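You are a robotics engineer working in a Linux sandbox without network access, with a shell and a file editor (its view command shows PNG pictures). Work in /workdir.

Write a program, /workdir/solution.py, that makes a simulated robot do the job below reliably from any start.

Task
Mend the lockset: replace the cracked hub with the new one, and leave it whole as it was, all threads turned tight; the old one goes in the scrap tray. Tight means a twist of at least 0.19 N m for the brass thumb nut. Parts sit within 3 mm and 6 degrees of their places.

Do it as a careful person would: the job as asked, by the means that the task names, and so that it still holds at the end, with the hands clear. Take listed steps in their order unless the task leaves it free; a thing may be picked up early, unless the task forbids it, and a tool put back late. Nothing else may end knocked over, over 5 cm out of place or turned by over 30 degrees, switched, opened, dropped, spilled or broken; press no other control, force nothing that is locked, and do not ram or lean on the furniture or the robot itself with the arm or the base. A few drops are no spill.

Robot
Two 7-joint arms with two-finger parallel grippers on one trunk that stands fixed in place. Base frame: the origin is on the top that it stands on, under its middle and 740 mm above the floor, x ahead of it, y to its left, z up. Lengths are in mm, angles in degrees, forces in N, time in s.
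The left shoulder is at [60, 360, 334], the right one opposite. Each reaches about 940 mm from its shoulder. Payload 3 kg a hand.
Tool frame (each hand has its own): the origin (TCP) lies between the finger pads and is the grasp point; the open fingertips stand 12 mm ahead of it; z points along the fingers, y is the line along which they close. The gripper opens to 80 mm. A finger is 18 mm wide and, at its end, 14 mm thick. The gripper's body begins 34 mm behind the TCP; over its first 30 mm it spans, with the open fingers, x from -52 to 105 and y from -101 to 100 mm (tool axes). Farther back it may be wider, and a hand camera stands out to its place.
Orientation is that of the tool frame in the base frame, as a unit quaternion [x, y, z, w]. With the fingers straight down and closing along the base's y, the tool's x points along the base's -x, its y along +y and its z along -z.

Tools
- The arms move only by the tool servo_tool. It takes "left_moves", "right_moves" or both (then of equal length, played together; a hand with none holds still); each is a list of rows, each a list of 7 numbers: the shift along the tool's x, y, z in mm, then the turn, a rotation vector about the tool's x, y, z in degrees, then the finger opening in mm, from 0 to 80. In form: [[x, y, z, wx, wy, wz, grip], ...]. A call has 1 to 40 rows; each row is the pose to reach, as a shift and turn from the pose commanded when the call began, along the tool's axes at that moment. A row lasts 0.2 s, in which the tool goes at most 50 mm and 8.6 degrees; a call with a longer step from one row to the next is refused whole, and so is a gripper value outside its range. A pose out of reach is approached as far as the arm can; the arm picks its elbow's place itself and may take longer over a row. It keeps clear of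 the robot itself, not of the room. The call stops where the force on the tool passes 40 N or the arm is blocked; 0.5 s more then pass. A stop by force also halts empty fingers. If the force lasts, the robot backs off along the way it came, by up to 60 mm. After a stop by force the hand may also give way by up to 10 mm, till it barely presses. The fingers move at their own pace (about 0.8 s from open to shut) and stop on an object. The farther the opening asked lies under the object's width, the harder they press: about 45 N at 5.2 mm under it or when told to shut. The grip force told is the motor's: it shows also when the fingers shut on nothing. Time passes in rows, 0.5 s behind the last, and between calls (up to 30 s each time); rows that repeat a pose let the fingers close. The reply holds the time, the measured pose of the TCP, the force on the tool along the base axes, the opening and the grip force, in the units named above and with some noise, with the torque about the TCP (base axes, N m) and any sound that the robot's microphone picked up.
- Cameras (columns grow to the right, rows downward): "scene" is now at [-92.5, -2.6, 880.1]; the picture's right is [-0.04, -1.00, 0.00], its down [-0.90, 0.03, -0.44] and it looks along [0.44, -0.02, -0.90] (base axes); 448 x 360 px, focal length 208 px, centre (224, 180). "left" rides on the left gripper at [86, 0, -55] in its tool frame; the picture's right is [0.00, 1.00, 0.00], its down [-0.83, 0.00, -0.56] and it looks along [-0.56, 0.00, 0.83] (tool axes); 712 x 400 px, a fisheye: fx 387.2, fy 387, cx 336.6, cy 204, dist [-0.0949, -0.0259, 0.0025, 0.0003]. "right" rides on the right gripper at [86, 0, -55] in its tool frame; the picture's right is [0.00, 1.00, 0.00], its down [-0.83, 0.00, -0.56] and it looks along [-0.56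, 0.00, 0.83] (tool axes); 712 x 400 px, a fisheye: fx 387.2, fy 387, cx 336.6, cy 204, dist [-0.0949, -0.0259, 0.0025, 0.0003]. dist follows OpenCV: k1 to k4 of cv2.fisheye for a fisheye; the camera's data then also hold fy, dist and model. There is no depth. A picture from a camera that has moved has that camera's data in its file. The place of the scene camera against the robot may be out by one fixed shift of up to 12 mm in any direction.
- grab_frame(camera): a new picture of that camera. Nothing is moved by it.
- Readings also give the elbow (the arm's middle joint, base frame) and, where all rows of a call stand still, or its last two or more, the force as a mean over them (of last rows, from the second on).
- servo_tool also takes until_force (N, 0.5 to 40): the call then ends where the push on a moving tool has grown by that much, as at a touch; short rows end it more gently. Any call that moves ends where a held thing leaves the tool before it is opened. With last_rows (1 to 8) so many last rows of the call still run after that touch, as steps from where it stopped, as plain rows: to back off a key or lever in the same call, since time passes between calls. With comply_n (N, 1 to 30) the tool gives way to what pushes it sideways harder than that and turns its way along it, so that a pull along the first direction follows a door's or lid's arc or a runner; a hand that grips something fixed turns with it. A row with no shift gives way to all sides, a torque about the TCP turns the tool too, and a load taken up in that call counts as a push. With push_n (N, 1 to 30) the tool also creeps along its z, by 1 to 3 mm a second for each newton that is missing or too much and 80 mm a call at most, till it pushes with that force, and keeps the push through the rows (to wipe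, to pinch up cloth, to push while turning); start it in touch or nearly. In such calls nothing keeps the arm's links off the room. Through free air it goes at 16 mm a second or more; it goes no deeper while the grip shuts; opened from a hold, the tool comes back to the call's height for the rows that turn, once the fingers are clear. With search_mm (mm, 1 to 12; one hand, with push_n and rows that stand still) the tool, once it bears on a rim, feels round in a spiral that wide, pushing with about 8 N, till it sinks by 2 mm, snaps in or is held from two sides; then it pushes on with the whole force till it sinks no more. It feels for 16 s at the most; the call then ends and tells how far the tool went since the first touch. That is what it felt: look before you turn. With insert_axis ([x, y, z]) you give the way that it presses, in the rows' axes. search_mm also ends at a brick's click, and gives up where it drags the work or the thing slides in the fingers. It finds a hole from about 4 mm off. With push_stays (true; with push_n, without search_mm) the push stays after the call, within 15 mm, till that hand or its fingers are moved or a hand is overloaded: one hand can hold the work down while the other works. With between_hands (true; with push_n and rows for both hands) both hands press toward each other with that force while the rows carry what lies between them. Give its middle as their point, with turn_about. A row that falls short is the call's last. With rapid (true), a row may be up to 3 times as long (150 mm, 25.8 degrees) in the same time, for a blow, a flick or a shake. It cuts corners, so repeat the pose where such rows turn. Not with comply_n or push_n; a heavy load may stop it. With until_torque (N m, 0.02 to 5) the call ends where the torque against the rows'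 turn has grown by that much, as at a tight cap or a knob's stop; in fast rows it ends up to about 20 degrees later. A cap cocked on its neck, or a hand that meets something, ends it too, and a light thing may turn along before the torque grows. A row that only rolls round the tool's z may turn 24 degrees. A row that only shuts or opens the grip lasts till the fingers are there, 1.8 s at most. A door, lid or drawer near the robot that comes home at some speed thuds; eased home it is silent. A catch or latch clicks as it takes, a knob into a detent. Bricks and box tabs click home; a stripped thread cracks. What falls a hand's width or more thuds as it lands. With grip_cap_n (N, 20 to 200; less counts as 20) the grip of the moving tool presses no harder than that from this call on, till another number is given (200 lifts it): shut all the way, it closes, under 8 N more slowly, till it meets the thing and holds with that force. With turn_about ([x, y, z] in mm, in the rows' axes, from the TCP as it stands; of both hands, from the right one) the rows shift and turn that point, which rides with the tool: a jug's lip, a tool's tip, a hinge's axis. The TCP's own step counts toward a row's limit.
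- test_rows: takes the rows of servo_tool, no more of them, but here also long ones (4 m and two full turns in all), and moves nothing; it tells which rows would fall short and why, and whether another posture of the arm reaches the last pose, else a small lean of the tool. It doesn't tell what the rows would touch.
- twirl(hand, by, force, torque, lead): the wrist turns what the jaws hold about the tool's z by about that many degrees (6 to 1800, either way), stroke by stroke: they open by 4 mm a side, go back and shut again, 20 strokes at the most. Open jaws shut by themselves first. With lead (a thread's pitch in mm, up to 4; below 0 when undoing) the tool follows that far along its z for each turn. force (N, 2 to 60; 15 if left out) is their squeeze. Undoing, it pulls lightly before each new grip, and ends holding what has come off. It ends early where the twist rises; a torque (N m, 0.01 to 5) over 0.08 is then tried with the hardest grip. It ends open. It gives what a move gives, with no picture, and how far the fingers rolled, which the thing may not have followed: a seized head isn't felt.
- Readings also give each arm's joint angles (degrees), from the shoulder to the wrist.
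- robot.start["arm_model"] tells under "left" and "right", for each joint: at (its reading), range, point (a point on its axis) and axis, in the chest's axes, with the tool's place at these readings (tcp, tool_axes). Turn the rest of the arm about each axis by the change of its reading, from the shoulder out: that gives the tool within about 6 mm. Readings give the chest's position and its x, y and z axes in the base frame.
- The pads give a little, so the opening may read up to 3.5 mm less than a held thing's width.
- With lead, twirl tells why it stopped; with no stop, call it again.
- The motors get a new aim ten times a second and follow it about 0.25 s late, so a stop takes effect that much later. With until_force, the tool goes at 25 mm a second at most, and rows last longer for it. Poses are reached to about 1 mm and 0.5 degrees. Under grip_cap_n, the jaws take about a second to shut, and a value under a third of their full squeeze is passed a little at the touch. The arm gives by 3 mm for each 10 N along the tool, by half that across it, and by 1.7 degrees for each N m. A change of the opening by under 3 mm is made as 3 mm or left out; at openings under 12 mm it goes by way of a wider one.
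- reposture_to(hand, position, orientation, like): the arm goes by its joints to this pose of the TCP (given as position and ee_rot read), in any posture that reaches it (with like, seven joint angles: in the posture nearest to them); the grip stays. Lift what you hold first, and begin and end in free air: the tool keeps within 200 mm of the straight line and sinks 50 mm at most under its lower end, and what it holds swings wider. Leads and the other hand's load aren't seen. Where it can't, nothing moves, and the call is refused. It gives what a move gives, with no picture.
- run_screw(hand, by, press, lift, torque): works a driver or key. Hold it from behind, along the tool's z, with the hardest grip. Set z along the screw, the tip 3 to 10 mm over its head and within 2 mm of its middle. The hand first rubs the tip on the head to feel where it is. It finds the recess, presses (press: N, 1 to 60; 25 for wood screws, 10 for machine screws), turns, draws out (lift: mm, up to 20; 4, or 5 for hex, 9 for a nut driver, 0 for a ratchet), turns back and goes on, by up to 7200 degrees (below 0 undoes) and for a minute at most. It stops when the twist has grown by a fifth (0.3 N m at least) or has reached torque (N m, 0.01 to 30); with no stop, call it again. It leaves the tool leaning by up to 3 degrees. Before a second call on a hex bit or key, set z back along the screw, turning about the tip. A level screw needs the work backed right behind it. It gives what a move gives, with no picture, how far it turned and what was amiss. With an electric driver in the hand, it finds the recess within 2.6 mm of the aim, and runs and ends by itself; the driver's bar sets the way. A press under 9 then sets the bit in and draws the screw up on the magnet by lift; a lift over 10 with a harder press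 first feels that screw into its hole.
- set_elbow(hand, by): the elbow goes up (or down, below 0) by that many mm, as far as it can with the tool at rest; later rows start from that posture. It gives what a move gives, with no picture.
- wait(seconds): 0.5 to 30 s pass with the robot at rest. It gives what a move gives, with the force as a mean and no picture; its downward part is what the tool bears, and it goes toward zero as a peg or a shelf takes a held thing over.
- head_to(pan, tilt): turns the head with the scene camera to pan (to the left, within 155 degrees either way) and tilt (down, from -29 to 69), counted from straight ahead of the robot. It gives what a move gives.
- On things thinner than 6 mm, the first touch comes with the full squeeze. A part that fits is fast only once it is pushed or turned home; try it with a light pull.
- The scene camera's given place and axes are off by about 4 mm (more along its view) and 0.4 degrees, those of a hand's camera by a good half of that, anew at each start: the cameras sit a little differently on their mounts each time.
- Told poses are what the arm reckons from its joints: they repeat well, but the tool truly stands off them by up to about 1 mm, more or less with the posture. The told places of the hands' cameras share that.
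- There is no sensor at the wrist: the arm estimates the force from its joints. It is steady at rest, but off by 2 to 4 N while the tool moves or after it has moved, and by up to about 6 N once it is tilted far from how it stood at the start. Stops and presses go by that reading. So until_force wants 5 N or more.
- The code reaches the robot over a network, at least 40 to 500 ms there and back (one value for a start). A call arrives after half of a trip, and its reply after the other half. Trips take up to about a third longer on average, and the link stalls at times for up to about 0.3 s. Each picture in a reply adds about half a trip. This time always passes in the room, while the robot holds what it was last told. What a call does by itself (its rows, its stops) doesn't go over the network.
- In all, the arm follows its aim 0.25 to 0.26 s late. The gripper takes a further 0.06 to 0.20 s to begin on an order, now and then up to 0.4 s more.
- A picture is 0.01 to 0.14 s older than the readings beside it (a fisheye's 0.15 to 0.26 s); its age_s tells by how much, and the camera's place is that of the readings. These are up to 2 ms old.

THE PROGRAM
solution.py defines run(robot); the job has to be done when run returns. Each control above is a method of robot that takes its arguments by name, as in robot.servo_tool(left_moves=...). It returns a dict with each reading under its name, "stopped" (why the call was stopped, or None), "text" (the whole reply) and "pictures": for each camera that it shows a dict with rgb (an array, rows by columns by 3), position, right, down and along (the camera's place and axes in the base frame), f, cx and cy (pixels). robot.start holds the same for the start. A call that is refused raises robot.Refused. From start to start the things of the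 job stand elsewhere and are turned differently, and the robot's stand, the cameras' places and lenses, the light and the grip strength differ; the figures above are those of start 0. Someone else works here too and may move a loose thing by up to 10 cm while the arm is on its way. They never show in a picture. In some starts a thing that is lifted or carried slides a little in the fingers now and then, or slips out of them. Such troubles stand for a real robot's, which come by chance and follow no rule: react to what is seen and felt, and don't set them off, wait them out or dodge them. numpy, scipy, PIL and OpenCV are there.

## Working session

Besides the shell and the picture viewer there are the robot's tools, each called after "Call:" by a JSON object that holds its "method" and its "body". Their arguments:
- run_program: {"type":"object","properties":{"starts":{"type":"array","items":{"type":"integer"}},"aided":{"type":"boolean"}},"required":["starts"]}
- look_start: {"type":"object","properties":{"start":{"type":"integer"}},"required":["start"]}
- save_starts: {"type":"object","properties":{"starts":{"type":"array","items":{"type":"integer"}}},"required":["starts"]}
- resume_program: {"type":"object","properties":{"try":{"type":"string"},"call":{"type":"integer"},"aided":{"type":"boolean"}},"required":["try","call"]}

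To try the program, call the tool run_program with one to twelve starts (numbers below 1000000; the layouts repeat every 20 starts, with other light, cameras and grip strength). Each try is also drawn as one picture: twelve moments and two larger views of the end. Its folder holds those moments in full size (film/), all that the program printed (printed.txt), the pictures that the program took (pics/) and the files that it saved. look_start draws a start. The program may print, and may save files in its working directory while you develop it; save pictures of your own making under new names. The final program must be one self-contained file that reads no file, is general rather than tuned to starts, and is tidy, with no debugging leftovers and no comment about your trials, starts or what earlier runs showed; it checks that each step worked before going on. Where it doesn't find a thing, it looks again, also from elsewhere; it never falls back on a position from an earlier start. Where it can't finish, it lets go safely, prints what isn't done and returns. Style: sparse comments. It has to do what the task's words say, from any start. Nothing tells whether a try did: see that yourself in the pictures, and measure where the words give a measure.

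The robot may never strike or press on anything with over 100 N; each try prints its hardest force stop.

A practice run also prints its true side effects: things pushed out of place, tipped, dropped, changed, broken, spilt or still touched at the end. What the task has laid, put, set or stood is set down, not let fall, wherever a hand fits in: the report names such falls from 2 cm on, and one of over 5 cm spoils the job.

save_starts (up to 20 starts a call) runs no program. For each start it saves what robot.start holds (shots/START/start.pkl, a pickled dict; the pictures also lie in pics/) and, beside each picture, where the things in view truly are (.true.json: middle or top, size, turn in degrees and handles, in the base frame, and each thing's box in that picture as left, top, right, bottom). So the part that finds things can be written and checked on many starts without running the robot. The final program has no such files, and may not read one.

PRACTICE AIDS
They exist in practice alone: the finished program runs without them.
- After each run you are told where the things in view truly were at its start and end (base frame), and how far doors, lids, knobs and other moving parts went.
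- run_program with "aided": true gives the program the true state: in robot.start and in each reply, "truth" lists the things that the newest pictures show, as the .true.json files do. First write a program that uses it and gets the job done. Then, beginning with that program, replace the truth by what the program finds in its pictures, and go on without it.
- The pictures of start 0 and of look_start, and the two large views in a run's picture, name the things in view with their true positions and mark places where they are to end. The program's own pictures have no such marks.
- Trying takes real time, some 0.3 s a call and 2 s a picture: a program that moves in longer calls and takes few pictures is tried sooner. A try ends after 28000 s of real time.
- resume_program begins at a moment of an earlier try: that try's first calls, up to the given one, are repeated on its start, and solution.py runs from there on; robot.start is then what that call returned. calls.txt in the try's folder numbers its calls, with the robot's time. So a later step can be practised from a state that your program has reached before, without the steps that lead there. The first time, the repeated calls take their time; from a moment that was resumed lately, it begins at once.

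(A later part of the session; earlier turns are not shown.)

```bash
cd /workdir; cat src/c_bench.py src/c_hand.py
```

```text
# A pinch is a pose on a part whose y axis the fingers close along, the width there, and how far along z they may be off.

def across(width, z, play):
    return [(pose(z=z, yaw=yaw), width, play) for yaw in range(0, 180, 10)]


def endwise(width, radius, z):
    return [(compose(compose(pose(z=z, yaw=yaw), rolled(90)), pose(z=radius)), width, 1) for yaw in range(0, 360, 30)]


class Thing:
    """Something to be found. period is its outline's symmetry in degrees (0: round), over the hand's pose for a look."""

    def __init__(self, name, outline=None, period=0, over=pose(), solid=None, at=None):
        self.name, self.outline, self.period, self.over, self.solid, self.pose = name, outline, period, over, solid, at
        self.symmetry = period or 1

    def fits(self, view, guess, span, swing):
        turns = np.arange(-swing, swing + 1, 5) if self.period else (0,)
        return matches(view, self.outline, guess, span, turns, (3, 3, 0, 3 if self.period else 0, 0, 0))


class Part(Thing):
    """A part of the lock. It has a seat into which it goes by depth, a width between the fingers and a gap for them,
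    the room it needs on the board, leans at which it may come to lie, and the lean from which it still rocks upright.
    Its place is one of lock, hand, board, stand, tray and astray."""

    def __init__(self, name, outline, period, grip, solid, tint, seat, depth, width, gap, room, leans, rocks, pinches):
        super().__init__(name, outline, period, grip, solid, seat)
        self.tint, self.seat, self.depth, self.width, self.gap, self.room = tint, seat, depth, width, gap, room
        self.leans, self.rocks, self.pinches = leans, rocks, pinches
        self.landings = (*np.linspace(0, rocks, 4), 90, 98, 106)
        self.place, self.spot, self.regripped = 'lock', None, False

    def middle(self, p):
        return carried(self.solid.middle, p)

    def foot(self, p):
        """The point under its middle at the height of its lowest point."""
        return np.r_[self.middle(p)[:2], carried(self.solid.points, p)[:, 2].min()]

    def core(self, p):
        middle = self.middle(p)
        return middle + 0.75 * (carried(self.solid.cloud[::5], p) - middle)

    def likeness(self, p, view):
        """1 where the view shows the part's colour at p, down to 0.5 where it shows none of it."""
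        colours = view.colours(view.pixels(self.core(p))[None])[0]
        brass = (colours[:, 0] - colours[:, 2]) / (colours[:, 0] + colours[:, 2] + 15) > 0.32
        light = colours.mean(1) / view.brightness
        alike = {'brass': brass, 'light': (light > 0.8) & ~brass, 'dark': (light < 1.1) & ~brass}[self.tint]
        return min(0.5 + alike.mean(), 1)

    def lies(self):
        """The ways in which it may lie: its pose on its foot, its outline then, and the turns that look different."""
        for lean in ((0, 0), *self.leans):
            rest = np.r_[0, 0, 0, 0, lean]
            rest = rest - pose(*self.foot(rest))
            outline = self.outline if tilt(rest) < 25 else self.solid.outline
            alike = not self.period and not 0 < tilt(rest) < 170
            yield rest, partial(seen_from, outline, rest), np.arange(0, 1 if alike else 360, 10 if self.solid is NUT else 6)


class Relief:
    """The heights of everything round the lock, in cells of a millimetre."""

    def __init__(self, lock, things):
        self.origin = inverse(compose(lock, pose(-400, -600)))
        self.heights = np.zeros((800, 1200), np.float32)
        self.heights[:, :160] = 90  # the drop cloth
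        for thing in things:
            for hull in thing.solid.hulls:
                self.add(hull, compose(self.origin, thing.pose))
        self.heights = cv2.dilate(self.heights, np.ones((3, 3)))

    def cells(self, points):
        return tuple(np.clip(np.round(points[..., :2]).astype(int), 0, np.array(self.heights.shape) - 1).T)

    def add(self, hull, p):
        x, y, across, along = cv2.boundingRect(np.float32(carried(hull.points, p)[:, :2]))
        points = np.mgrid[x:x + across, y:y + along].reshape(2, -1).T
        normals = hull.equations[:, :3] @ axes_of(p).T + [0, 0, 1e-7]
        z = p[2] - (normals[:, :2] @ (points - p[:2]).T + hull.equations[:, 3:]) / normals[:, 2:]
        top, bottom = z[normals[:, 2] > 0].min(0), z[normals[:, 2] < 0].max(0)
        cells = self.cells(points)
        self.heights[cells] = np.maximum(self.heights[cells], np.where(top >= bottom, top, 0))

    def gaps(self, points):
        return points[:, 2] - self.heights[self.cells(carried(points, self.origin))]

    def clearance(self, points):
        return self.gaps(points).min()

    def unrest(self, points):
        """How far a body floats over the relief, or is sunk in it."""
        gaps = self.gaps(points)
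        return max(gaps.min(), -gaps[points[:, 2] < points[:, 2].min() + 2].max(), 0)


class Bench:
    """What is on the work board, and where it was last seen."""

    def __init__(self):
        anyhow = [(lean, 0) for lean in (30, 60, 90, 120, 150, 179)]
        self.lock = Thing('lock', whole_lock_outline, 360, pose(0, -15, 125, 90), CASE, pose())
        self.stand = Thing('stand', stand_outline, solid=STAND)
        self.tray = Thing('tray', solid=TRAY)
        self.knob = Part('knob', knob_outline, 0, pose(z=68.5), KNOB, 'light', seat=pose(*SPINDLE, 23.5), depth=30.5,
                         width=53, gap=76, room=(60, 60), leans=[(45, 0), (67, 0), (90, 0), (179, 0)], rocks=0,
                         pinches=across(53, 64, 3) + across(26.3, 34, 1) + endwise(26, 17, 67))
        self.knob.symmetry, self.knob.landings = 90, (0, 67, 80, 95, 105)
        self.rose = Part('rose', rose_outline, 0, pose(z=14, yaw=90), ROSE, 'brass', seat=pose(*SPINDLE, 43), depth=11,
                         width=45.2, gap=58, room=(48, 30), leans=anyhow, rocks=66,
                         pinches=across(45.2, 6, 2) + endwise(12.5, 15, 6.5))
        self.rose.landings = (0, 22, 44, 66, 90, 93, 96)
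        self.nuts = [Part('nut', nut_outline, 0, pose(z=14.5, yaw=90), NUT, 'brass', seat=pose(*stud, 43), depth=7,
                          width=23.9, gap=33, room=(36, 24), leans=anyhow, rocks=33,
                          pinches=across(23.9, 9, 3) + endwise(14, 3, 7)) for stud in STUDS]
        self.cover = Part('cover', cover_outline, 360, pose(0, 17, 17, 180), COVER, 'dark', seat=pose(z=40), depth=15,
                          width=17.8, gap=32, room=(58, 83), leans=[(0, 16), (0, -16), (12, 0), (-12, 0)], rocks=21,
                          pinches=[(pose(0, 17, 11), 17.8, 3), (pose(0, 17, 11, 90), 32, 3)])
        self.lever = Part('lever', lever_outline, 360, pose(0, -13, 15, 90), LEVER, 'light', seat=pose(*PIVOT, 26), depth=12.5,
                          width=13.3, gap=22, room=(30, 44), leans=[(0, 90), (22, 0), (-22, 0), (0, 45)], rocks=33,
                          pinches=[(compose(pose(0, y, 6.3, 90), rolled(roll)), width, 4) for y in (-25, -13, -37, -3, -50)
                                   for roll, width in ((0, 13.3), (90, 11.5))] + [(pose(0, -25.5, 6.3), 65, 3)])
        self.lever.landings += (114, 122)
        self.old_hub, self.new_hub = (Part(name, hub_outline, 180, pose(z=36, yaw=90), HUB, tint, seat=pose(*SPINDLE, 16),
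                                           depth=9, width=18.5, gap=32, room=(45, 45), leans=anyhow, rocks=21,
                                           pinches=across(18.5, 30, 4) + across(18.5, 20, 4) + endwise(38, 4, 19))
                                      for name, tint in (('cracked hub', 'dark'), ('new hub', 'brass')))
        self.new_hub.pose, self.new_hub.place = None, 'board'
        self.parts = [self.cover, self.lever, self.rose, *self.nuts, self.old_hub, self.new_hub, self.knob]

    def seat(self, part):
        return compose(self.lock.pose, part.seat)

    def beside_lock(self, x, y):
        return compose(self.lock.pose, pose(x, y, BOARD_TOP))

    def known(self, without=None):
        things = [self.lock, self.stand, self.tray] + [part for part in self.parts if part.place != 'hand']
        return [thing for thing in things if thing.pose is not None and thing is not without]

    def relief(self, without=None):
        return Relief(self.lock.pose, self.known(without))

    def shown(self, part, p, eye):
        """How much of a part at p would be in view, and not in or behind something else."""
        others, middle, points = self.known(part), part.middle(p), np.vstack([eye, part.core(p)])
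        if any(other.solid is part.solid and np.linalg.norm(other.middle(other.pose) - middle) < 12 for other in others):
            return 0
        local = [carried(points, inverse(other.pose)) for other in others]
        return 1 - np.any([other.solid.hides(q[1:], q[0], 1.5) for other, q in zip(others, local)], 0).mean()

    def shift(self, lock):
        """Take a new pose of the lock, and with it of everything else on the board."""
        change = compose(lock, inverse(self.lock.pose))
        for thing in self.known():
            thing.pose = compose(change, thing.pose)

    def in_tray(self, part):
        x, y, z = carried(part.middle(part.pose), inverse(self.tray.pose))
        return abs(x) < 46 and abs(y) < 36 and z < 23

    def free_spots(self, part, hands, blocked=()):
        """Places beside the lock that the hands reach, with room for the part and the fingers: its own, then the nearest."""
        taken = [(thing.pose[:3], room) for thing, room in ((self.lock, (66, 92)), (self.tray, (72, 72)), (self.stand, (60, 60)))
                 if thing.pose is not None]
        for other in self.parts:
            if other is not part and other.place in ('board', 'astray') and other.pose is not None:
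                taken.append((other.middle(other.pose), other.room))
            elif other is not part and other.spot is not None:
                taken.append((self.beside_lock(*other.spot)[:3], other.room))
        taken += [(point, part.room) for point in blocked]
        taken = [(carried(point, inverse(self.lock.pose)), np.add(room, part.room)) for point, room in taken]
        grid, spots = sorted(product(range(-136, 121, 4), range(-320, 321, 8)), key=lambda p: np.hypot(*p)), []
        for spot in grid if part.spot is None else [part.spot] + grid:
            give = 5 * (spot is part.spot)
            if all(abs(spot[0] - p[0]) + give >= room[0] or abs(spot[1] - p[1]) + give >= room[1] for p, room in taken):
                if all(apart(spot, p) > 70 for p in spots) and all(hand.reaches(self.beside_lock(*spot), 25 - give) for hand in hands):
                    spots.append(spot)
        return spots


FLIP = np.array([-1.0, 1.0, -1.0])  # between the tool's axes and a pose's, whose z points up


def patch(xs, ys, z, step=6):
    return block(*(np.linspace(a, b, int((b - a) / step) + 2) for a, b in (xs, ys)), (z,))


# What faces the work: of a finger, and of the gripper's body, the two boxes on it, and the wrist.
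FINGER = np.vstack([patch((-9, 9), (0, 14), -12, 4), patch((-9, 9), (14, 20), 7), patch((-9, 9), (20, 28), 17),
                    block((-9, 9), (0, 7, 14), (-6, 0, 8, 16, 24))])
PALM = np.vstack([*(patch((-x, x), (-102, 102), z) for x, z in ((19, 33), (32, 60))),
                  patch((26, 54), (-20, 20), 37), patch((-106, -78), (-17, 17), 47), patch((-117, 55), (-18, 18), 65),
                  *(turned([(r, z)]) for r, z in ((50, 95), (65, 120), (90, 150), (120, 170), (145, 205)))])


class Hand:
    def __init__(self, robot, bench, side, home, height):
        model = robot.start['arm_model'][side]
        self.robot, self.bench, self.side, self.home, self.height = robot, bench, side, home, height
        self.shoulder, self.limits = model['point'][0][:2], model['range'][6]
        self.rest = pose(self.shoulder[0] + 420, self.shoulder[1] * 1.4, 335, home / 3)
        self.sense = -np.sign(np.dot(model['axis'][6], model['tool_axes'][2]))
        self.mount, self.calibrated, self.twisted, self.opening = np.zeros(6), False, False, 80.0
        self.load = self.hold = self.span = None
        self.read(robot.start)

    def read(self, reply):
        axes = Rotation.from_quat(reply[self.side + '_ee_rot']).as_matrix() * FLIP
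        self.pose = pose_of(reply[self.side + '_position'], axes)
        joints = reply[self.side + '_joint angles']
        self.wrist = joints[6]
        self.twisted |= tilt(self.pose) > 12 or abs(joints[2]) > 90
        self.width = reply[self.side + '_gripper_width']
        if self.load and self.width < self.span - 4:
            part, self.load = self.load, None
            part.pose, part.place = compose(self.pose, self.hold), 'astray'
            raise Failed(f'the {part.name} slipped out of the fingers')
        return reply['stopped']

    def moves(self, rows):
        return {self.side + '_moves': [[float(v) for v in (*row, self.opening)] for row in rows]}

    def play(self, rows, **options):
        return self.read(self.robot.servo_tool(**self.moves(rows), **options))

    def look(self):
        return View(self.robot.grab_frame(camera=self.side)['pictures'][self.side], self.mount)

    def grip(self, opening):
        self.opening = opening
        self.play([np.zeros(6)])

    def take(self, part, hold):
        self.load, self.hold, self.span, part.place = part, hold, self.width, 'hand'

    def release(self, place):
        part, self.load = self.load, None
        part.pose, part.place = compose(self.pose, self.hold), place
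        self.let_go(part.gap)

    def let_go(self, gap=0):
        self.grip(min(max(gap, self.width + 9), 80))
        self.rise(self.floor([self.pose]))

    def reaches(self, point, margin=0):
        return 290 + margin < apart(point, self.shoulder) < 745 - margin

    def within_reach(self, p, margin=0):
        distance = apart(p, self.shoulder)
        return p + pose(*(p[:2] - self.shoulder) * (np.clip(distance, 300 + margin, 740 - margin) / distance - 1))

    def shape(self, opening):
        """Points on the hand's underside, in its own frame."""
        finger = FINGER + [0, opening / 2, 0]
        return np.vstack([finger, finger * [1, -1, 1], PALM])

    def can_lean(self, p):
        wrist = carried(np.array([0, 0, 220]), p)
        return tilt(p) < 58 and self.reaches(wrist, -0.6 * tilt(p)) and wrist[0] > 170

    def floor(self, poses):
        """The least height at which the hand and its load pass over the work at these poses."""
        points, relief = self.shape(self.width), self.bench.relief()
        points = np.vstack([points, carried(self.load.solid.cloud, self.hold) if self.load else self.shape(self.opening)])
        return max(self.height, *(p[2] - relief.clearance(carried(points, p)) + 11 for p in poses))

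    def step_to(self, goal):
        """The way to a pose, by the turn that the wrist has room for."""
        step = goal - self.pose
        swing = wrap(bearing(*self.shoulder, goal) - bearing(*self.shoulder, self.pose))
        turns = wrap(step[3]) + np.array([0, -360, 360])
        step[3] = turns[np.argmin(np.abs(self.wrist + self.sense * (turns - swing) - np.mean(self.limits)))]
        return step

    def row(self, p):
        way = compose(inverse(self.pose), p)
        return np.r_[way[:3] * FLIP, Rotation.from_matrix(axes_of(way)).as_rotvec(degrees=True) * FLIP]

    def straightened(self, poses):
        """The way through these poses as the hand goes it, which is upright over any distance."""
        if max(map(tilt, poses)) < 10 or apart(poses[0], poses[-1]) < 40:
            return poses[1:]
        return [self.within_reach(upright(p)) for p in poses] + poses[-1:]

    def can_go(self, goal):
        step = self.step_to(np.r_[goal[:2], self.floor([goal]), goal[3:]])
        rows = [self.row(p) for p in self.straightened([self.pose + step * k / 8 for k in range(9)]) + [goal]]
        return 'every row is in reach' in self.robot.test_rows(**self.moves(rows))['text']

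    def move(self, goal, rest=0):
        """Go straight to a pose. Rows count from the measured pose, so a repeat corrects what is left."""
        step = self.step_to(goal)
        turn = np.linalg.norm(step[3:]) + 0.4 * tilt(step)
        if turn + tilt(step) > 170:
            self.move(self.pose + step / 2)
            return self.move(goal, rest)
        n = int(max(np.linalg.norm(step[:3]) / (25 if self.load else 45), turn / 8)) + 1
        stopped = self.play([self.row(self.pose + step * min(k / n, 1)) for k in range(1, n + rest + 1)])
        miss = self.row(goal)
        if stopped or np.linalg.norm(miss[:3]) > 6 or np.linalg.norm(miss[3:]) > 3:
            raise Short(f'the {self.side} hand fell short of its goal')

    def down(self):
        return -axes_of(self.pose)[2] * FLIP

    def glide(self, z, force, creep=0):
        """Go slowly up or down to a height, slower still over the last mm, and tell whether a touch ended it."""
        way = self.pose[2] - z
        creep = np.clip(creep, 0, max(way, 0))
        n = min(int(abs(way - creep) / 5) + 1, 30)
        depths = np.r_[np.linspace(0, way - creep, n + 1)[1:], np.linspace(way - creep, way, int(creep / 1.7) + 1)[1:]]
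        return bool(self.play([np.r_[self.down() * depth, 0, 0, 0] for depth in depths], until_force=force))

    def rise(self, z):
        if self.pose[2] < z - 3:
            n = int((z - self.pose[2]) / 25) + 1
            if self.play([self.row(self.pose + pose(z=(z - self.pose[2]) * k / n)) for k in range(1, n + 1)]):
                raise Failed(f'the {self.side} hand is caught')

    def cross(self, goal, rest):
        step = self.step_to(goal)
        floor = self.floor([self.pose + step * k / 24 for k in range(25)])
        end = np.r_[goal[:2], max(goal[2], self.floor([goal])), goal[3:]]
        self.rise(floor)
        if end[2] < floor - 3:
            self.move(np.r_[goal[:2], floor, goal[3:]])
        self.move(end, rest)

    def travel(self, goal, rest=0):
        """Go to a pose, or as near above it as clears the work."""
        for p in self.straightened([self.pose, goal]):
            self.cross(p, rest)

    def approach(self, goal, rest=0):
        """Take the empty hand as near to a pose as it gets, if need be by way of the arm's natural posture."""
        try:
            self.travel(goal, rest)
        except Short:
            self.unwind()
            with suppress(Short):
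                self.travel(goal, rest)

    def settle(self, goal):
        """Come down to just above a pose, lined up with it as closely as the arm allows."""
        if self.pose[2] > goal[2] + 12:
            self.move(goal + pose(z=7))
        for above in (5, 4, 3):
            self.move(goal + pose(z=above))
            if apart(self.pose, goal) < 0.3:
                break

    def push(self, **options):
        self.play([np.zeros(6)] * 6, push_n=12, insert_axis=self.down().tolist(), **options)

    def room(self, direction):
        """How far the hand can still turn anticlockwise (1) or clockwise (-1)."""
        return abs(self.limits[int(direction * self.sense > 0)] - self.wrist) - 14

    def roll(self, by, opening, lead=0.0, **options):
        n = int(abs(by) / 23.5) + 1
        first = int(opening == self.opening)
        self.opening = opening
        return self.play([np.array([0, 0, -lead / 360, 0, 0, -1]) * by * k / n for k in range(first, n + 1)], **options)

    def twirl(self, **options):
        return self.read(self.robot.twirl(hand=self.side, force=30, **options)) or ''

    def unload(self):
        if self.load:
            self.glide(0, 9)
            self.release('astray')

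    def park(self):
        self.approach(self.rest)

    def unwind(self):
        """Park the empty hand with the arm in its natural posture."""
        for margin in (130, 220):
            with suppress(Short):
                if self.pose[2] < 280:
                    self.cross(self.within_reach(upright(self.pose, 300), margin), 0)
        turn = Rotation.from_matrix(axes_of(self.rest) * FLIP).as_quat()
        self.read(self.robot.reposture_to(hand=self.side, position=self.rest[:3].tolist(), orientation=turn.tolist(),
                                          like=[0, 0, 0, 110, 0, 70, -45]))
        self.twisted = False
```

```bash
cd /workdir; cat src/d_look.py
```

```text
class Lookout:
    """Finds and measures things with the hands' cameras."""

    def __init__(self, robot):
        self.robot, self.bench, self.active = robot, Bench(), None
        self.left, self.right = Hand(robot, self.bench, 'left', 0, 135), Hand(robot, self.bench, 'right', 90, 85)

    def other(self, hand):
        return self.right if hand is self.left else self.left

    def usual(self, thing):
        return self.left if thing in (self.bench.knob, self.bench.stand) else self.right

    def use(self, hand):
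        if hand is not self.active:
            self.other(hand).park()
            self.active = hand
        if not hand.calibrated:
            self.calibrate(hand)
        return hand

    def hand_at(self, point, thing, margin=0):
        hand = self.usual(thing)
        return self.use(hand if hand.reaches(point, margin) else self.other(hand))

    def facing(self, hand, thing):
        """The yaw at which a hand best works on a thing."""
        return self.bench.lock.pose[3] + (thing.over[3] or hand.home)

    def over(self, hand, thing, p):
        """The hand's pose for gripping a thing that stands at p, or for a close look at it."""
        goal, best = compose(p, thing.over), self.facing(hand, thing)
        return pose(*goal[:3], best + wrap(goal[3] - best, min(thing.symmetry, 180)))

    def look(self, hand, viewpoint):
        hand.approach(hand.within_reach(viewpoint), rest=2)
        return hand.look()

    def find_lock(self):
        self.right.park()
        hand = self.active = self.left
        scene = View(self.robot.grab_frame(camera='scene')['pictures']['scene'])
        guesses = candidates(scene, whole_lock_outline, pose(400), 400, np.arange(0, 360, 10), 4.0, 1)
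        for guess in guesses + [pose(350, y) for y in (100, 300, -100)]:
            view = self.look(hand, pose(*guess[:2], 300))
            found, share = matches(view, whole_lock_outline, guess, 130, np.arange(0, 360, 5), (5, 5, 5, 3, 0, 0))[0]
            note('lock', guess, found, share)
            if share > 0.45:
                self.bench.shift(upright(found, 0))
                return self.calibrate(hand)
        raise Failed('the lock is not to be seen')

    def calibrate(self, hand):
        """Work out how the hand's camera really sits, from several views of the closed lock."""
        lock, height = self.bench.lock.pose, max(hand.height + 15, 125)
        corners, views, marks = slab(50, 75, 43, 43, np.zeros(3), 2), [], []
        for ahead, aside, up, turn in ((0, 0, 70, 0), (0, -55, 0, 0), (0, 55, 0, 0), (-10, 0, 0, -60), (-10, 0, 0, 90)):
            view = self.look(hand, compose(pose(*lock[:2], height + up, hand.home + turn), pose(ahead, aside)))
            found, share = matches(view, closed_lock_outline, lock, 25, (-4, 0, 4), (5, 5, 5, 3, 0.5, 0.5))[0]
            note('calib', found, share)
            if share > 0.35:
                views.append(view)
                marks.append(view.pixels(placed(corners, found)[:, :3]))
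        if len(views) < 4:
            raise Failed(f'the {hand.side} camera does not show the lock clearly')

        def model(p, view):
            view.remount(p[6:])
            return seen_from(closed_lock_outline, p[:6], view.eye)

        def misfit(p):
            for view in views:
                view.remount(p[6:])
            points = placed(corners, p[:6])[:, :3]
            return np.r_[np.ravel([view.pixels(points) - uv for view, uv in zip(views, marks)]), 10 * p[[2, 4, 5]]]

        rough = least_squares(misfit, np.r_[lock, hand.mount], loss='soft_l1').x
        rough[2] = 0
        fitted, share = solve(views, model, rough, (3, 3, 0, 1, 0.1, 0.1, 3, 3, 3, 0.5, 0.5, 0.5))
        note('mount', rough, fitted, share)
        if share < 0.45:
            raise Failed(f'the views of the {hand.side} camera do not agree')
        self.bench.shift(upright(fitted))
        hand.mount, hand.calibrated = fitted[6:], True

    def measure(self, hand, thing, guess, span=12, least=0.35):
        """A thing's pose from close above it, if it stands about where it is thought to."""
        turns = [0, 45, -45]
        for _ in range(5):
            view = self.look(hand, self.over(hand, thing, guess) + pose(yaw=turns[0]))
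            found, share = thing.fits(view, guess, span, 10)[0]
            note('measure', thing.name, found, found - guess, share)
            if share > (least if apart(found, guess) < 3 else max(least, 0.5)):
                if apart(found, guess) < 5 and abs(found[3] - guess[3]) < 6:
                    return found
                guess = found
            elif turns.pop(0) < 0:
                break
        return None

    def overviews(self, thing, last):
        """Views with the points they look at: where the thing was, then all over the board from two sides."""
        board = sorted((self.bench.beside_lock(0, y) for y in (-250, 0, 250)), key=lambda p: apart(p, last))
        for point, turn in [(last, 0), (last, -70)] + [(point, turn) for turn in (0, 70) for point in board]:
            hand = self.hand_at(point, thing, -60)
            yield self.look(hand, compose(pose(*point[:2], 240, hand.home + turn), pose(-70))), point

    def find(self, hand, thing, guess):
        """The pose of something that stays upright."""
        found = self.measure(self.use(hand), thing, guess)
        if found is not None:
            return found
        for view, point in self.overviews(thing, guess):
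            found, share = thing.fits(view, pose(*point[:2], *guess[2:4]), 170, 30)[0]
            found = self.measure(self.use(hand), thing, found) if share > 0.45 else None
            if found is not None:
                return found
        raise Lost(f'the {thing.name} is not to be seen')

    def check_lock(self, hand):
        bench = self.bench
        bench.lock.outline = covered_lock_outline if bench.cover.place == 'lock' else open_lock_outline
        bench.shift(self.find(hand, bench.lock, bench.lock.pose))

    def find_tray(self):
        tray = self.bench.tray
        for view, point in self.overviews(tray, self.bench.beside_lock(0, -250) if tray.pose is None else tray.pose):
            found = tray_in(view, point, 260)
            note('tray', found)
            if found is not None:
                tray.pose = found
                return
        raise Lost('the scrap tray is not to be seen')

    def locate(self, hand, part):
        found = self.measure(hand, part, part.pose)
        if found is None:
            if part.place == 'lock':
                self.check_lock(hand)
            part.place = 'astray'
            raise Failed(f'the {part.name} is not where it was')
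        part.pose = found

    def seat_for(self, hand, part):
        """Where the part has to go, measured on what it goes onto."""
        bench = self.bench
        if part in (bench.new_hub, bench.lever, bench.cover):
            self.check_lock(hand)
            return bench.seat(part)
        seat = bench.seat(part)
        peg, z = (Thing('stud', stud_outline), 43) if part in bench.nuts else (Thing('hub', hub_top, 90), 16)
        found = self.measure(hand, peg, upright(seat, z), 6, 0.55)
        if found is None:
            self.check_lock(hand)
            raise Failed(f'the {peg.name} is not to be seen')
        return upright(found, seat[2] + (THREAD if part in bench.nuts else 0))

    def confirm(self, hand, part):
        found = self.measure(hand, part, part.pose, 5, 0.4)
        if found is None or apart(found, part.pose) > 2.2 or abs(found[3] - part.pose[3]) > 4:
            part.place = 'astray'
            raise Failed(f'the {part.name} does not sit as it should')
        part.pose = found

    def gauge(self, hand, nut):
        """Measure how high a nut stands, from two sides."""
        views = [self.look(hand, self.over(hand, nut, nut.pose) + pose(yaw=turn)) for turn in (-50, 50)]
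        starts = [upright(nut.pose, nut.seat[2] + z) for z in (0, 2, 4)]
        found, share = max((refine(views, nut.outline, p, (2, 2, 3, 0, 0, 0)) for p in starts), key=lambda fit: fit[1])
        note('gauge', found, share)
        if share < 0.4:
            nut.place = 'astray'
            raise Failed('the nut is not on its stud')
        nut.pose = found

    def check_hold(self, hand):
        """Measure how the part lies in the fingers, and tell whether it has stayed as it was gripped."""
        part, held, view = hand.load, hand.hold, hand.look().seen_in(hand.pose)
        outline = held_knob_outline if part is self.bench.knob else part.outline
        yaw = 1.5 if part.period else 0
        stayed, share = refine([view], outline, held, (1, 0.5, 0, yaw, 0, 0))
        slips = [pose(x, 0, z) + leaning(lean) for x in (-10, -5, 0, 5, 10) for z in (-6, 0) for lean in (-10, 0, 10)]
        slid, best = max((refine([view], outline, compose(slip, held), (3, 0.5, 2, yaw, 0, 3)) for slip in slips),
                         key=lambda fit: fit[1])
        note('hold', part.name, stayed - held, share, slid - held, best)
        if best > share + 0.1 and np.linalg.norm((slid - held)[:3]) > 3.7:
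            hand.hold = slid
            return False
        hand.hold = stayed
        return abs(stayed[0] - held[0]) < 1.8

    def seek(self, part):
        """Search for a part, however it lies."""
        last, guesses, best = part.pose, [], (None, 0.45)
        for view, point in self.overviews(part, part.middle(last)):
            for guess in self.sightings(part, view, point, guesses)[:3]:
                guesses.append(guess)
                best = max([best, *self.inspect(part, guess, last)], key=lambda fit: fit[1])
                if best[1] > 0.58:
                    return best[0]
        if best[0] is None:
            raise Lost(f'the {part.name} is not to be seen')
        return best[0]

    def may_lie(self, part, p, views, relief):
        floating = relief.clearance(carried(part.solid.cloud, p)) > 16
        return not floating and any(self.bench.shown(part, p, view.eye) > 0.5 for view in views)

    def sightings(self, part, view, point, wrong):
        """Where a view from afar may show the part, on the board or on the lock; the likeliest first."""
        areas = (pose(*point[:2], BOARD_TOP), 190), *((upright(self.bench.lock.pose, z), 90) for z in (24, 44))
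        slack = LOOSE if part is self.bench.cover else (4, 4, 0, 6, 0, 0)
        fits = [(compose(p, rest), share * part.likeness(compose(p, rest), view))
                for rest, outline, turns in part.lies() for centre, span in areas
                for p, share in matches(view, outline, centre, span, turns, slack)]
        relief, guesses = self.bench.relief(part), []
        for p, share in sorted(fits, key=lambda fit: -fit[1]):
            new = all(apart(part.middle(p), part.middle(other)) > 15 for other in guesses + wrong)
            if share > 0.4 and new and self.may_lie(part, p, [view], relief):
                note('sighting', part.name, p, share)
                guesses.append(p)
        return guesses

    def inspect(self, part, guess, last):
        """Look closely from three sides, and return the poses in which the part may lie there, with their merits."""
        part.pose, middle = guess, part.middle(guess)
        hand = self.hand_at(middle, part)
        hand.opening = 80
        views = [self.look(hand, pose(*middle[:2], middle[2] + 60, hand.home + turn)) for turn in (0, -55, 55)]
        relief, fits = self.bench.relief(part), []
        standing, *lying = part.lies()
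        for rest, outline, turns in [standing] + sorted(lying, key=lambda lie: tilt(compose(guess, inverse(lie[0])))):
            if any(merit > (0.7 if tilt(compose(guess, inverse(p))) < 30 else 0.85) for p, merit in fits):
                break
            starts = [p for k, view in enumerate(views) for z in range(3 * k, 60, 9)
                      for p in candidates(view, outline, pose(*middle[:2], z), 30, turns, 1.0, 2)]
            starts.append(upright(compose(guess, inverse(rest))))
            rough = sorted((refine(views, outline, p, LOOSE, FAR) for p in starts), key=lambda fit: -fit[1])
            for start in islice((p for p, _ in rough if self.may_lie(part, compose(p, rest), views, relief)), 3):
                p, share = refine(views, outline, start, LOOSE)
                p = compose(p, rest)
                unrest, likeness = relief.unrest(carried(part.solid.cloud, p)), max(part.likeness(p, view) for view in views)
                note('  lie', p, share, unrest, likeness)
                p = lever_way_up(p, views, last) if part is self.bench.lever else p
                fits.append((p, share * likeness - 0.025 * min(unrest, 4)))
        note('inspect', part.name, *max(fits, key=lambda fit: fit[1], default=()))
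        return fits
```

```bash
cd /workdir; cat src/e_job.py src/z_dev.py
```

```text
class Job(Lookout):
    def __init__(self, robot):
        super().__init__(robot)
        self.tried = []

    def steps(self):
        bench = self.bench
        outer = bench.rose, *bench.nuts, bench.cover, bench.lever
        return [('find the lock', self.find_lock),
                ('take the knob off', self.strip, bench.knob),
                ('find the new hub and the tray', self.survey),
                *((f'take the {part.name} off', self.strip, part) for part in outer),
                ('scrap the cracked hub', self.scrap),
                *((f'fit the {part.name}', self.fit, part) for part in (bench.new_hub, bench.lever, bench.cover)),
                *(step for nut in bench.nuts for step in (('put a nut on', self.fit, nut), ('tighten it', self.tighten, nut))),
                *((f'fit the {part.name}', self.fit, part) for part in (bench.rose, bench.knob))]

    # Picking up

    def close_on(self, hand, part, goal, width, gap):
        """Shut the fingers on a part, and return how far from the goal they hold it."""
        hand.opening = gap
        hand.travel(goal)
        for above in (20, 17):
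            hand.move(goal + pose(z=above))
        if not hand.glide(goal[2], 10) or hand.pose[2] < goal[2] + 2:
            hand.grip(0)
        if abs(hand.width - width) > 2.5:
            part.place = 'astray'
            raise Failed(f'the fingers did not get at the {part.name}')
        x, _, z = carried(goal[:3], inverse(hand.pose))
        return pose(x, 0, z)

    def grasp(self, hand, part):
        hand.opening = part.gap
        self.locate(hand, part)
        goal = self.over(hand, part, part.pose)
        if part.symmetry < 360:
            part.pose = pose(*part.pose[:3], goal[3] - part.over[3])
        return compose(self.close_on(hand, part, goal, part.width, part.gap), compose(inverse(goal), part.pose))

    def draw_out(self, hand):
        part, z = hand.load, hand.pose[2]
        if hand.glide(z + part.depth + 3, 20):
            hand.glide(z, 10)
            hand.release('astray')
            raise Failed(f'the {part.name} does not come free')

    def pick(self, hand, part):
        hold = self.grasp(hand, part)
        if part in self.bench.nuts and part.place == 'lock':
            self.unscrew(hand, part)
            hold = inverse(part.over)
        hand.take(part, hold)
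        self.draw_out(hand)

    def unscrew(self, hand, nut):
        left = 360 * (nut.seat[2] + THREAD - 0.6 - nut.pose[2]) / PITCH
        while left > 0:
            stroke = hand.room(1)
            hand.roll(stroke, 0, PITCH)
            hand.roll(-hand.room(-1), nut.gap)
            left -= stroke
        hand.twirl(by=-900, lead=-PITCH)
        hand.opening = 0
        if abs(hand.width - nut.width) > 2.5:
            nut.place = 'astray'
            raise Failed('the nut has not come off its stud')

    def landings(self, hand, part, hold):
        """How a held part can be set on a level top, the best first: its own lean then, and the hand's."""
        up = axes_of(hold)[:, 2]
        askew = np.degrees(np.arctan2(up[0], up[2]))
        on_end = part.period == 360 and abs(axes_of(hold)[1, 1]) < 0.7
        leans = [lean for lean in part.landings if lean <= part.rocks or not on_end] + [abs(askew)]
        ways = [(lean, np.copysign(lean, askew) - askew) for lean in leans]
        for lean, turn in ways if abs(up[1]) < 0.5 else [(180, turn) for turn in (0, -20, 20, -40, 40)]:
            attitude = leaning(turn)
            if abs(turn) < 58 and carried(hand.shape(0), attitude)[:, 2].min() > part.foot(compose(attitude, hold))[2] - 2.5:
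                yield lean, attitude

    def pinches(self, part):
        """The pinches on a part that close nearly level, set level, with the pose into which they squeeze the part."""
        for pinch, width, play in part.pinches:
            pinch = compose(part.pose, pinch)
            axis, contact = axes_of(pinch)[:, 1], carried(block((0,), (0,), (-play, 0, play)), pinch)
            slope, level = np.degrees(np.arcsin(np.clip(axis[2], -1, 1))), pose(*pinch[:3], bearing(0, 0, axis) - 90)
            if abs(slope) < 35:
                squeezed = compose(compose(level, rolled(-slope)), compose(inverse(level), part.pose))
                for turn in (0, 180):
                    yield level + pose(yaw=turn), abs(slope), contact, squeezed, width

    def ways_to_grip(self, hand, part):
        """Grips on a part that lies anyhow; first the firm ones that stand it up with little lean."""
        relief, ways = self.bench.relief(), []
        for (level, slope, contact, squeezed, width), lean, aside in product(self.pinches(part), np.arange(-45, 53, 7.5), (0, -4, 4)):
            goal = compose(compose(level, leaning(lean)), pose(aside, 0, 5))
            for spare, margin in ((16, 5), (10, 3), (5, 0)) if hand.can_lean(goal) else ():
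                opening = min(width + spare, 80)
                fingers = np.vstack([hand.shape(opening), hand.shape(opening + margin)])
                lift = max(1 - relief.clearance(carried(fingers, goal)), 0)
                lifted = goal + pose(z=lift)
                x, _, z = carried(contact, inverse(lifted)).T
                if any((np.abs(x) < 6.5) & (z > -10)):
                    hold = compose(inverse(lifted), squeezed)
                    landing, attitude = next(self.landings(hand, part, hold), (180, goal))
                    cost = (max(abs(lean), tilt(attitude)) + tilt(hold) / 4 + abs(wrap(goal[3] - self.facing(hand, part))) / 20
                            + 3 * lift + 2 * slope + abs(aside) / 2 + 100 / spare + 20 * (width != part.width))
                    cost += 0.6 * landing if landing <= part.rocks else 150 + landing / 3 if landing <= max(part.landings) else 300
                    ways.append((cost, lifted, hold, width, opening))
                    if lift < 3:
                        break
        return [way[1:] for way in sorted(ways, key=lambda way: way[0])]

    def fetch(self, part):
        """Pick up a part that lies anyhow, with a grip that has not failed on it yet."""
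        bench, usual = self.bench, self.usual(part)
        if part is bench.knob:
            bench.stand.pose = self.find(usual, bench.stand, bench.stand.pose)
        for hand in (usual, self.other(usual)):
            for goal, hold, width, gap in self.ways_to_grip(hand, part)[:60]:
                untried = all(np.abs(wrap(goal - other)).max() > 5 for other in self.tried)
                if untried and self.use(hand).can_go(goal):
                    note('fetch', hand.side, goal, width, gap)
                    self.tried.append(goal)
                    hand.take(part, compose(self.close_on(hand, part, goal, width, gap), hold))
                    self.tried.clear()
                    self.draw_out(hand)
                    return True
        return False

    # Setting down

    def placing(self, hand, target):
        """The upright hand's pose that brings its load to the target."""
        yaw, best = compose(target, inverse(hand.hold))[3], self.facing(hand, hand.load)
        turn = best + wrap(yaw - best, hand.load.symmetry) - yaw
        return upright(compose(target + pose(yaw=turn), inverse(hand.hold)))

    def lower_onto(self, hand, goal):
        """Lower the load until it touches, and tell whether that was at the goal's height."""
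        hand.travel(goal)
        touched = hand.glide(goal[2] - 14, 9, creep=19)
        note('touch', hand.pose - goal)
        return touched and hand.pose[2] < goal[2] + 9

    def ways_down(self, hand, blocked):
        """Hand poses that set the load down, with its place then. Where the hand can't lean far enough to stand it
        upright, it is left to rock upright, or laid down to be gripped afresh."""
        bench, part = self.bench, hand.load
        spots = [bench.beside_lock(*spot)[:3] for spot in bench.free_spots(part, (hand, self.usual(part)), blocked)]
        relief, elbow_room = bench.relief(), turned([(30, 5), (55, 10), (80, 25), (110, 40), (150, 110)])
        roomy = sorted(spots, key=lambda spot: abs(apart(spot, hand.shoulder) - 520) / 15 - relief.clearance(elbow_room + spot))
        spots = {'board': spots, 'astray': roomy,
                 'stand': [] if blocked or part is not bench.knob else [bench.stand.pose[:3] + [0, 0, 4]]}
        for lean, attitude in self.landings(hand, part, hand.hold):
            place = 'astray' if lean else 'stand' if part is bench.knob else 'board'
            points = np.vstack([hand.shape(part.gap)] + [carried(part.solid.cloud, hand.hold)] * (place != 'stand'))
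            for spot, turn in product(spots[place][:4], sorted(range(-150, 181, 30), key=abs)):
                goal = compose(pose(yaw=self.facing(hand, part) + turn), attitude)
                goal += pose(*spot - part.foot(compose(goal, hand.hold)))
                if hand.can_lean(goal) and relief.clearance(carried(points, goal)) > -3:
                    if tilt(goal) + tilt(hand.pose) < 10 or hand.can_go(goal):
                        yield goal, place

    def put_aside(self, hand):
        part, blocked = hand.load, []
        for _ in range(5):
            goal, place = next(self.ways_down(hand, blocked), (None, None))
            note('down', goal, place)
            if goal is None:
                break
            if place == 'stand' and tilt(goal) < 20:
                hand.travel(goal, rest=2)
                if not self.check_hold(hand):
                    continue
            down = self.lower_onto(hand, goal)
            if place == 'stand' and not down:
                hand.push(search_mm=7)
                down = hand.pose[2] < goal[2] + 9
            if down:
                hand.release(place)
                if place != 'astray':
                    part.pose = upright(part.pose, BOARD_TOP + 4 * (place == 'stand'))
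                return
            blocked.append(part.foot(compose(goal, hand.hold)))
        raise Failed(f'there is no place to put the {part.name} down')

    def press_in(self, hand, goal, feels):
        """Lower the load into its seat, feeling for the way in where it catches."""
        hand.settle(goal + pose(z=hand.load.depth))
        hand.glide(goal[2] - 6, 11)
        for options in feels:
            note('insert', hand.load.name, hand.pose - goal)
            if hand.pose[2] > goal[2] + 1.5:
                hand.push(**options)
        return hand.pose[2] < goal[2] + 1.5

    def insert(self, hand, seat):
        goal = self.placing(hand, seat)
        if self.press_in(hand, goal, ({}, {'search_mm': 2.5}, {'search_mm': 4})):
            return True
        # A knob that has fallen may stand with its square spindle at any turn.
        turns = sorted(range(-42, 43, 7), key=abs)[1:] if hand.load is self.bench.knob else ()
        return any(self.press_in(hand, goal + pose(yaw=turn), ({},)) for turn in turns)

    # The steps

    def survey(self):
        bench = self.bench
        self.find_tray()
        if bench.new_hub.pose is None:
            bench.new_hub.pose, bench.new_hub.place = bench.beside_lock(0, -170), 'astray'
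            self.recover()
        for part in (bench.cover, bench.lever, bench.rose, *bench.nuts):
            part.spot = next(iter(bench.free_spots(part, (self.right,))), None)

    def strip(self, part):
        bench, hand = self.bench, self.use(self.usual(part))
        if part.place == 'lock':
            if part is bench.knob:
                guess = bench.beside_lock(100, 300) if bench.stand.pose is None else bench.stand.pose
                bench.stand.pose = self.find(hand, bench.stand, guess)
            self.pick(hand, part)
            self.put_aside(hand)

    def scrap(self):
        bench, hub = self.bench, self.bench.old_hub
        self.find_tray()
        if hub.place != 'tray':
            hand = self.use(self.right)
            self.pick(hand, hub)
            if not self.lower_onto(hand, self.placing(hand, pose(*bench.tray.pose[:3], bench.lock.pose[3]))):
                raise Failed('the cracked hub does not reach the floor of the tray')
            hand.release('tray')
            self.locate(hand, hub)
            self.find_tray()
        if not bench.in_tray(hub):
            hub.place = 'astray'
            raise Failed('the cracked hub is not in the tray')

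    def fit(self, part):
        self.strip(part)
        hand = self.use(self.usual(part))
        seat = self.seat_for(hand, part)
        self.pick(hand, part)
        # The hub goes in turned a little, so that its arm clears the latch.
        askew = pose(yaw=-5 if part is self.bench.new_hub else 0)
        hand.travel(self.placing(hand, upright(seat + askew, 75)), rest=2)
        # A part that looks slid is gripped afresh; if it then looks slid again, it is tried as it was gripped.
        held = hand.hold
        if not self.check_hold(hand):
            part.regripped = not part.regripped
            if part.regripped:
                raise Failed(f'the {part.name} has slid in the fingers')
            hand.hold = held
        if not self.insert(hand, seat + askew):
            self.draw_out(hand)
            raise Failed(f'the {part.name} does not go in')
        if askew[3]:
            hand.roll(-askew[3], 0)
        hand.release('lock')
        part.pose = seat
        self.confirm(hand, part)

    def tighten(self, nut):
        if nut.place != 'lock':
            self.fit(nut)
        hand = self.use(self.right)
        self.grasp(hand, nut)
        left = 360 * ((nut.pose[2] - nut.seat[2]) / PITCH - 1)
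        while left > 30:
            stroke = min(hand.room(-1), left)
            if hand.roll(-stroke, 0, PITCH, until_torque=0.35):
                break
            hand.roll(min(hand.room(1), left - stroke + 150), nut.gap)
            left -= stroke
        tight = any('torque asked' in hand.twirl(by=900, torque=0.28, lead=PITCH) for _ in range(3))
        hand.grip(nut.gap)
        self.gauge(hand, nut)
        if not tight or nut.pose[2] > nut.seat[2] + 1.5:
            raise Failed('the nut is not down tight')

    # When something has gone wrong

    def retrieve(self, part):
        """Find a part that has gone astray, and see to it that it stands where it can be picked up."""
        bench, usual = self.bench, self.usual(part)
        p = part.pose = self.seek(part)
        seat, level = bench.seat(part), tilt(p) < 6
        fingers = carried(usual.shape(part.gap), self.over(usual, part, upright(p, BOARD_TOP)))
        stands = level and abs(p[2] - BOARD_TOP) < 3 and usual.reaches(p) and bench.relief(part).clearance(fingers) > 0
        if level and apart(p, seat) < 4 and p[2] < seat[2] + part.depth:
            part.pose, part.place = upright(p, max(p[2], seat[2])), 'lock'
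        elif level and part is bench.knob and 14.5 < p[2] < 20:
            bench.stand.pose = upright(p, BOARD_TOP)
            part.pose, part.place = upright(p, BOARD_TOP + 4), 'stand'
        elif stands and part is not bench.knob:
            part.pose, part.place = upright(p, BOARD_TOP), 'board'
        elif self.fetch(part):
            self.clear(self.active)
            part.place = 'astray'
        elif part is bench.old_hub and bench.in_tray(part):
            part.place = 'tray'
        else:
            raise Failed(f'the {part.name} lies where the fingers do not get at it')

    def clear(self, hand):
        if hand.load:
            self.put_aside(hand)
        elif hand.opening == 0:
            hand.let_go()
        if hand.twisted:
            hand.unwind()

    def recover(self):
        """Get the hands empty and every part to a known place."""
        for hand in (self.left, self.right):
            self.clear(hand)
        for part in self.bench.parts:
            for _ in range(8):
                if part.place == 'astray':
                    self.retrieve(part)
            if part.place == 'astray':
                raise Failed(f'the {part.name} does not stay upright')

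    def carry_out(self, step, *parts):
        for tries_left in range(7, -1, -1):
            try:
                self.recover()
                return step(*parts)
            except (Failed, self.robot.Refused) as trouble:
                if not tries_left or isinstance(trouble, Lost):
                    raise
                print(f'Trying again: {trouble}.')

    def withdraw(self):
        for hand in (self.left, self.right):
            for action in (self.clear, Hand.unload, Hand.park):
                try:
                    action(hand)
                except Exception as trouble:
                    print(f'While withdrawing: {trouble}.')


def run(robot):
    job = Job(robot)
    steps = job.steps()
    try:
        while steps:
            job.carry_out(*steps[0][1:])
            steps.pop(0)
        print('The lock is mended.')
    except Exception as trouble:
        print(f'Stopped: {trouble}. Not done: {", ".join(step[0] for step in steps)}.')
    job.withdraw()


import pickle, time
np.set_printoptions(precision=2, suppress=True, linewidth=200)
import builtins
LOG = open('log.txt', 'w', buffering=1)
def print(*a):
    builtins.print(*a, file=LOG)
    if str(a[0]).startswith(('Trying', 'Stopped', 'The lock', 'While', '!!!')): builtins.print(*[str(x)[:110] for x in a[:2]])
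def note(*a):
    print('  *', *[round(float(x), 2) if isinstance(x, (float, np.floating)) else x for x in a])
NAMES = ('hub', 'nut', 'lever', 'cover', 'rose', 'knob', 'scrap')
class Logged:
    def __init__(s, robot, calls=0):
        s.robot, s.start, s.Refused, s.calls = robot, robot.start, robot.Refused, calls
    def __getattr__(s, name):
        def call(**kw):
            r = getattr(s.robot, name)(**kw); s.calls += 1
            if name == 'grab_frame':
                print(f'[{s.calls}] PIC', kw['camera'], '; '.join(f"{t['name'].split()[-1]} {[int(v) for v in t['centre']]} {t['yaw']:.0f} {t.get('tilt')}" for t in r.get('truth', []) if 'centre' in t and any(n in t['name'] for n in NAMES)))
                return r
            if name == 'test_rows':
                print(f'[{s.calls}] TEST', r['text'][:140].replace('\n', ' '))
                return r
            side = kw.get('hand') or ('left' if 'left_moves' in kw else 'right')
            rows = kw.get(side + '_moves')
            p = pose_of(r[side + '_position'], Rotation.from_quat(r[side + '_ee_rot']).as_matrix() * FLIP)
            extra = {k: v for k, v in kw.items() if not k.endswith('moves') and k not in ('hand', 'insert_axis')}
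            sounds = {k: v for k, v in r.items() if 'sound' in k and v} or [l for l in r['text'].split('\n') if 'sound' in l or 'heard' in l]
            print(f"[{s.calls}] {r['time_s']:.0f}s {side[0]} {name[:5]}", len(rows) if rows else '', extra or '', p.round(1), 'j', [round(v) for v in r[side + '_joint angles']], 'F', r[side + '_force'], 'w', r[side + '_gripper_width'], r[side + '_grip_force'], (r['stopped'] or '')[:150].replace('the commanded pose', '|').split('|')[0], sounds or '')
            return r
        return call
def everything(job):
    b = job.bench
    return (b.lock, b.stand, b.tray, *b.parts, job.left, job.right)
def state(job):
    keep = lambda o: {k: v for k, v in vars(o).items() if k in ('pose', 'place', 'spot', 'mount', 'opening', 'calibrated')}
    return dict(things=[keep(o) for o in everything(job)], active=job.active and job.active.side, calls=job.robot.calls)
def restore(job, s):
    for o, d in zip(everything(job), s['things']):
        if isinstance(o, Hand): d = {k: v for k, v in d.items() if k != 'pose'}
        vars(o).update(d)
    job.robot.calls, job.active = s['calls'], s['active'] and getattr(job, s['active'])
_carry = Job.carry_out
def _logged(job, step, *parts):
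    job.k = getattr(job, 'k', -1) + 1
    if job.k < FIRST or job.k > LAST: return
    print('=== STEP', job.k, step.__name__, [p.name for p in parts], 'after call', job.robot.calls)
    pickle.dump(state(job), open(f'state{job.k}.pkl', 'wb'))
    _carry(job, step, *parts)
Job.carry_out = _logged
_inspect = Lookout.inspect
def _kept(job, part, guess, last):
    pickle.dump(dict(state(job), part=job.bench.parts.index(part), guess=guess), open(f'inspect{job.robot.calls}.pkl', 'wb'))
    t = time.process_time(); ok = _inspect(job, part, guess, last); note('inspect took', time.process_time() - t)
    return ok
Lookout.inspect = _kept
_seek = Lookout.seek
def _capped(job, part):
    job.seeks = getattr(job, 'seeks', []) + [job.k]
    if job.seeks.count(job.k) > SEEKS: raise Lost('DEV CAP')
    return _seek(job, part)
Lookout.seek = _capped
SEEKS = 1
_init = Job.__init__
def _restored(job, robot):
    _init(job, robot)
    global FIRST, LAST
    if STATES:
        FIRST, LAST, s = min(((a, b, pickle.loads(s)) for a, b, s in STATES), key=lambda x: sum(
            np.linalg.norm(t['pose'][:3] - h.pose[:3]) for t, h in zip(x[2]['things'][-2:], (job.left, job.right))))
        restore(job, s)
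Job.__init__ = _restored
_run = run
def run(robot):
    _run(Logged(robot))
FIRST, LAST, STATES = 0, 99, None
```

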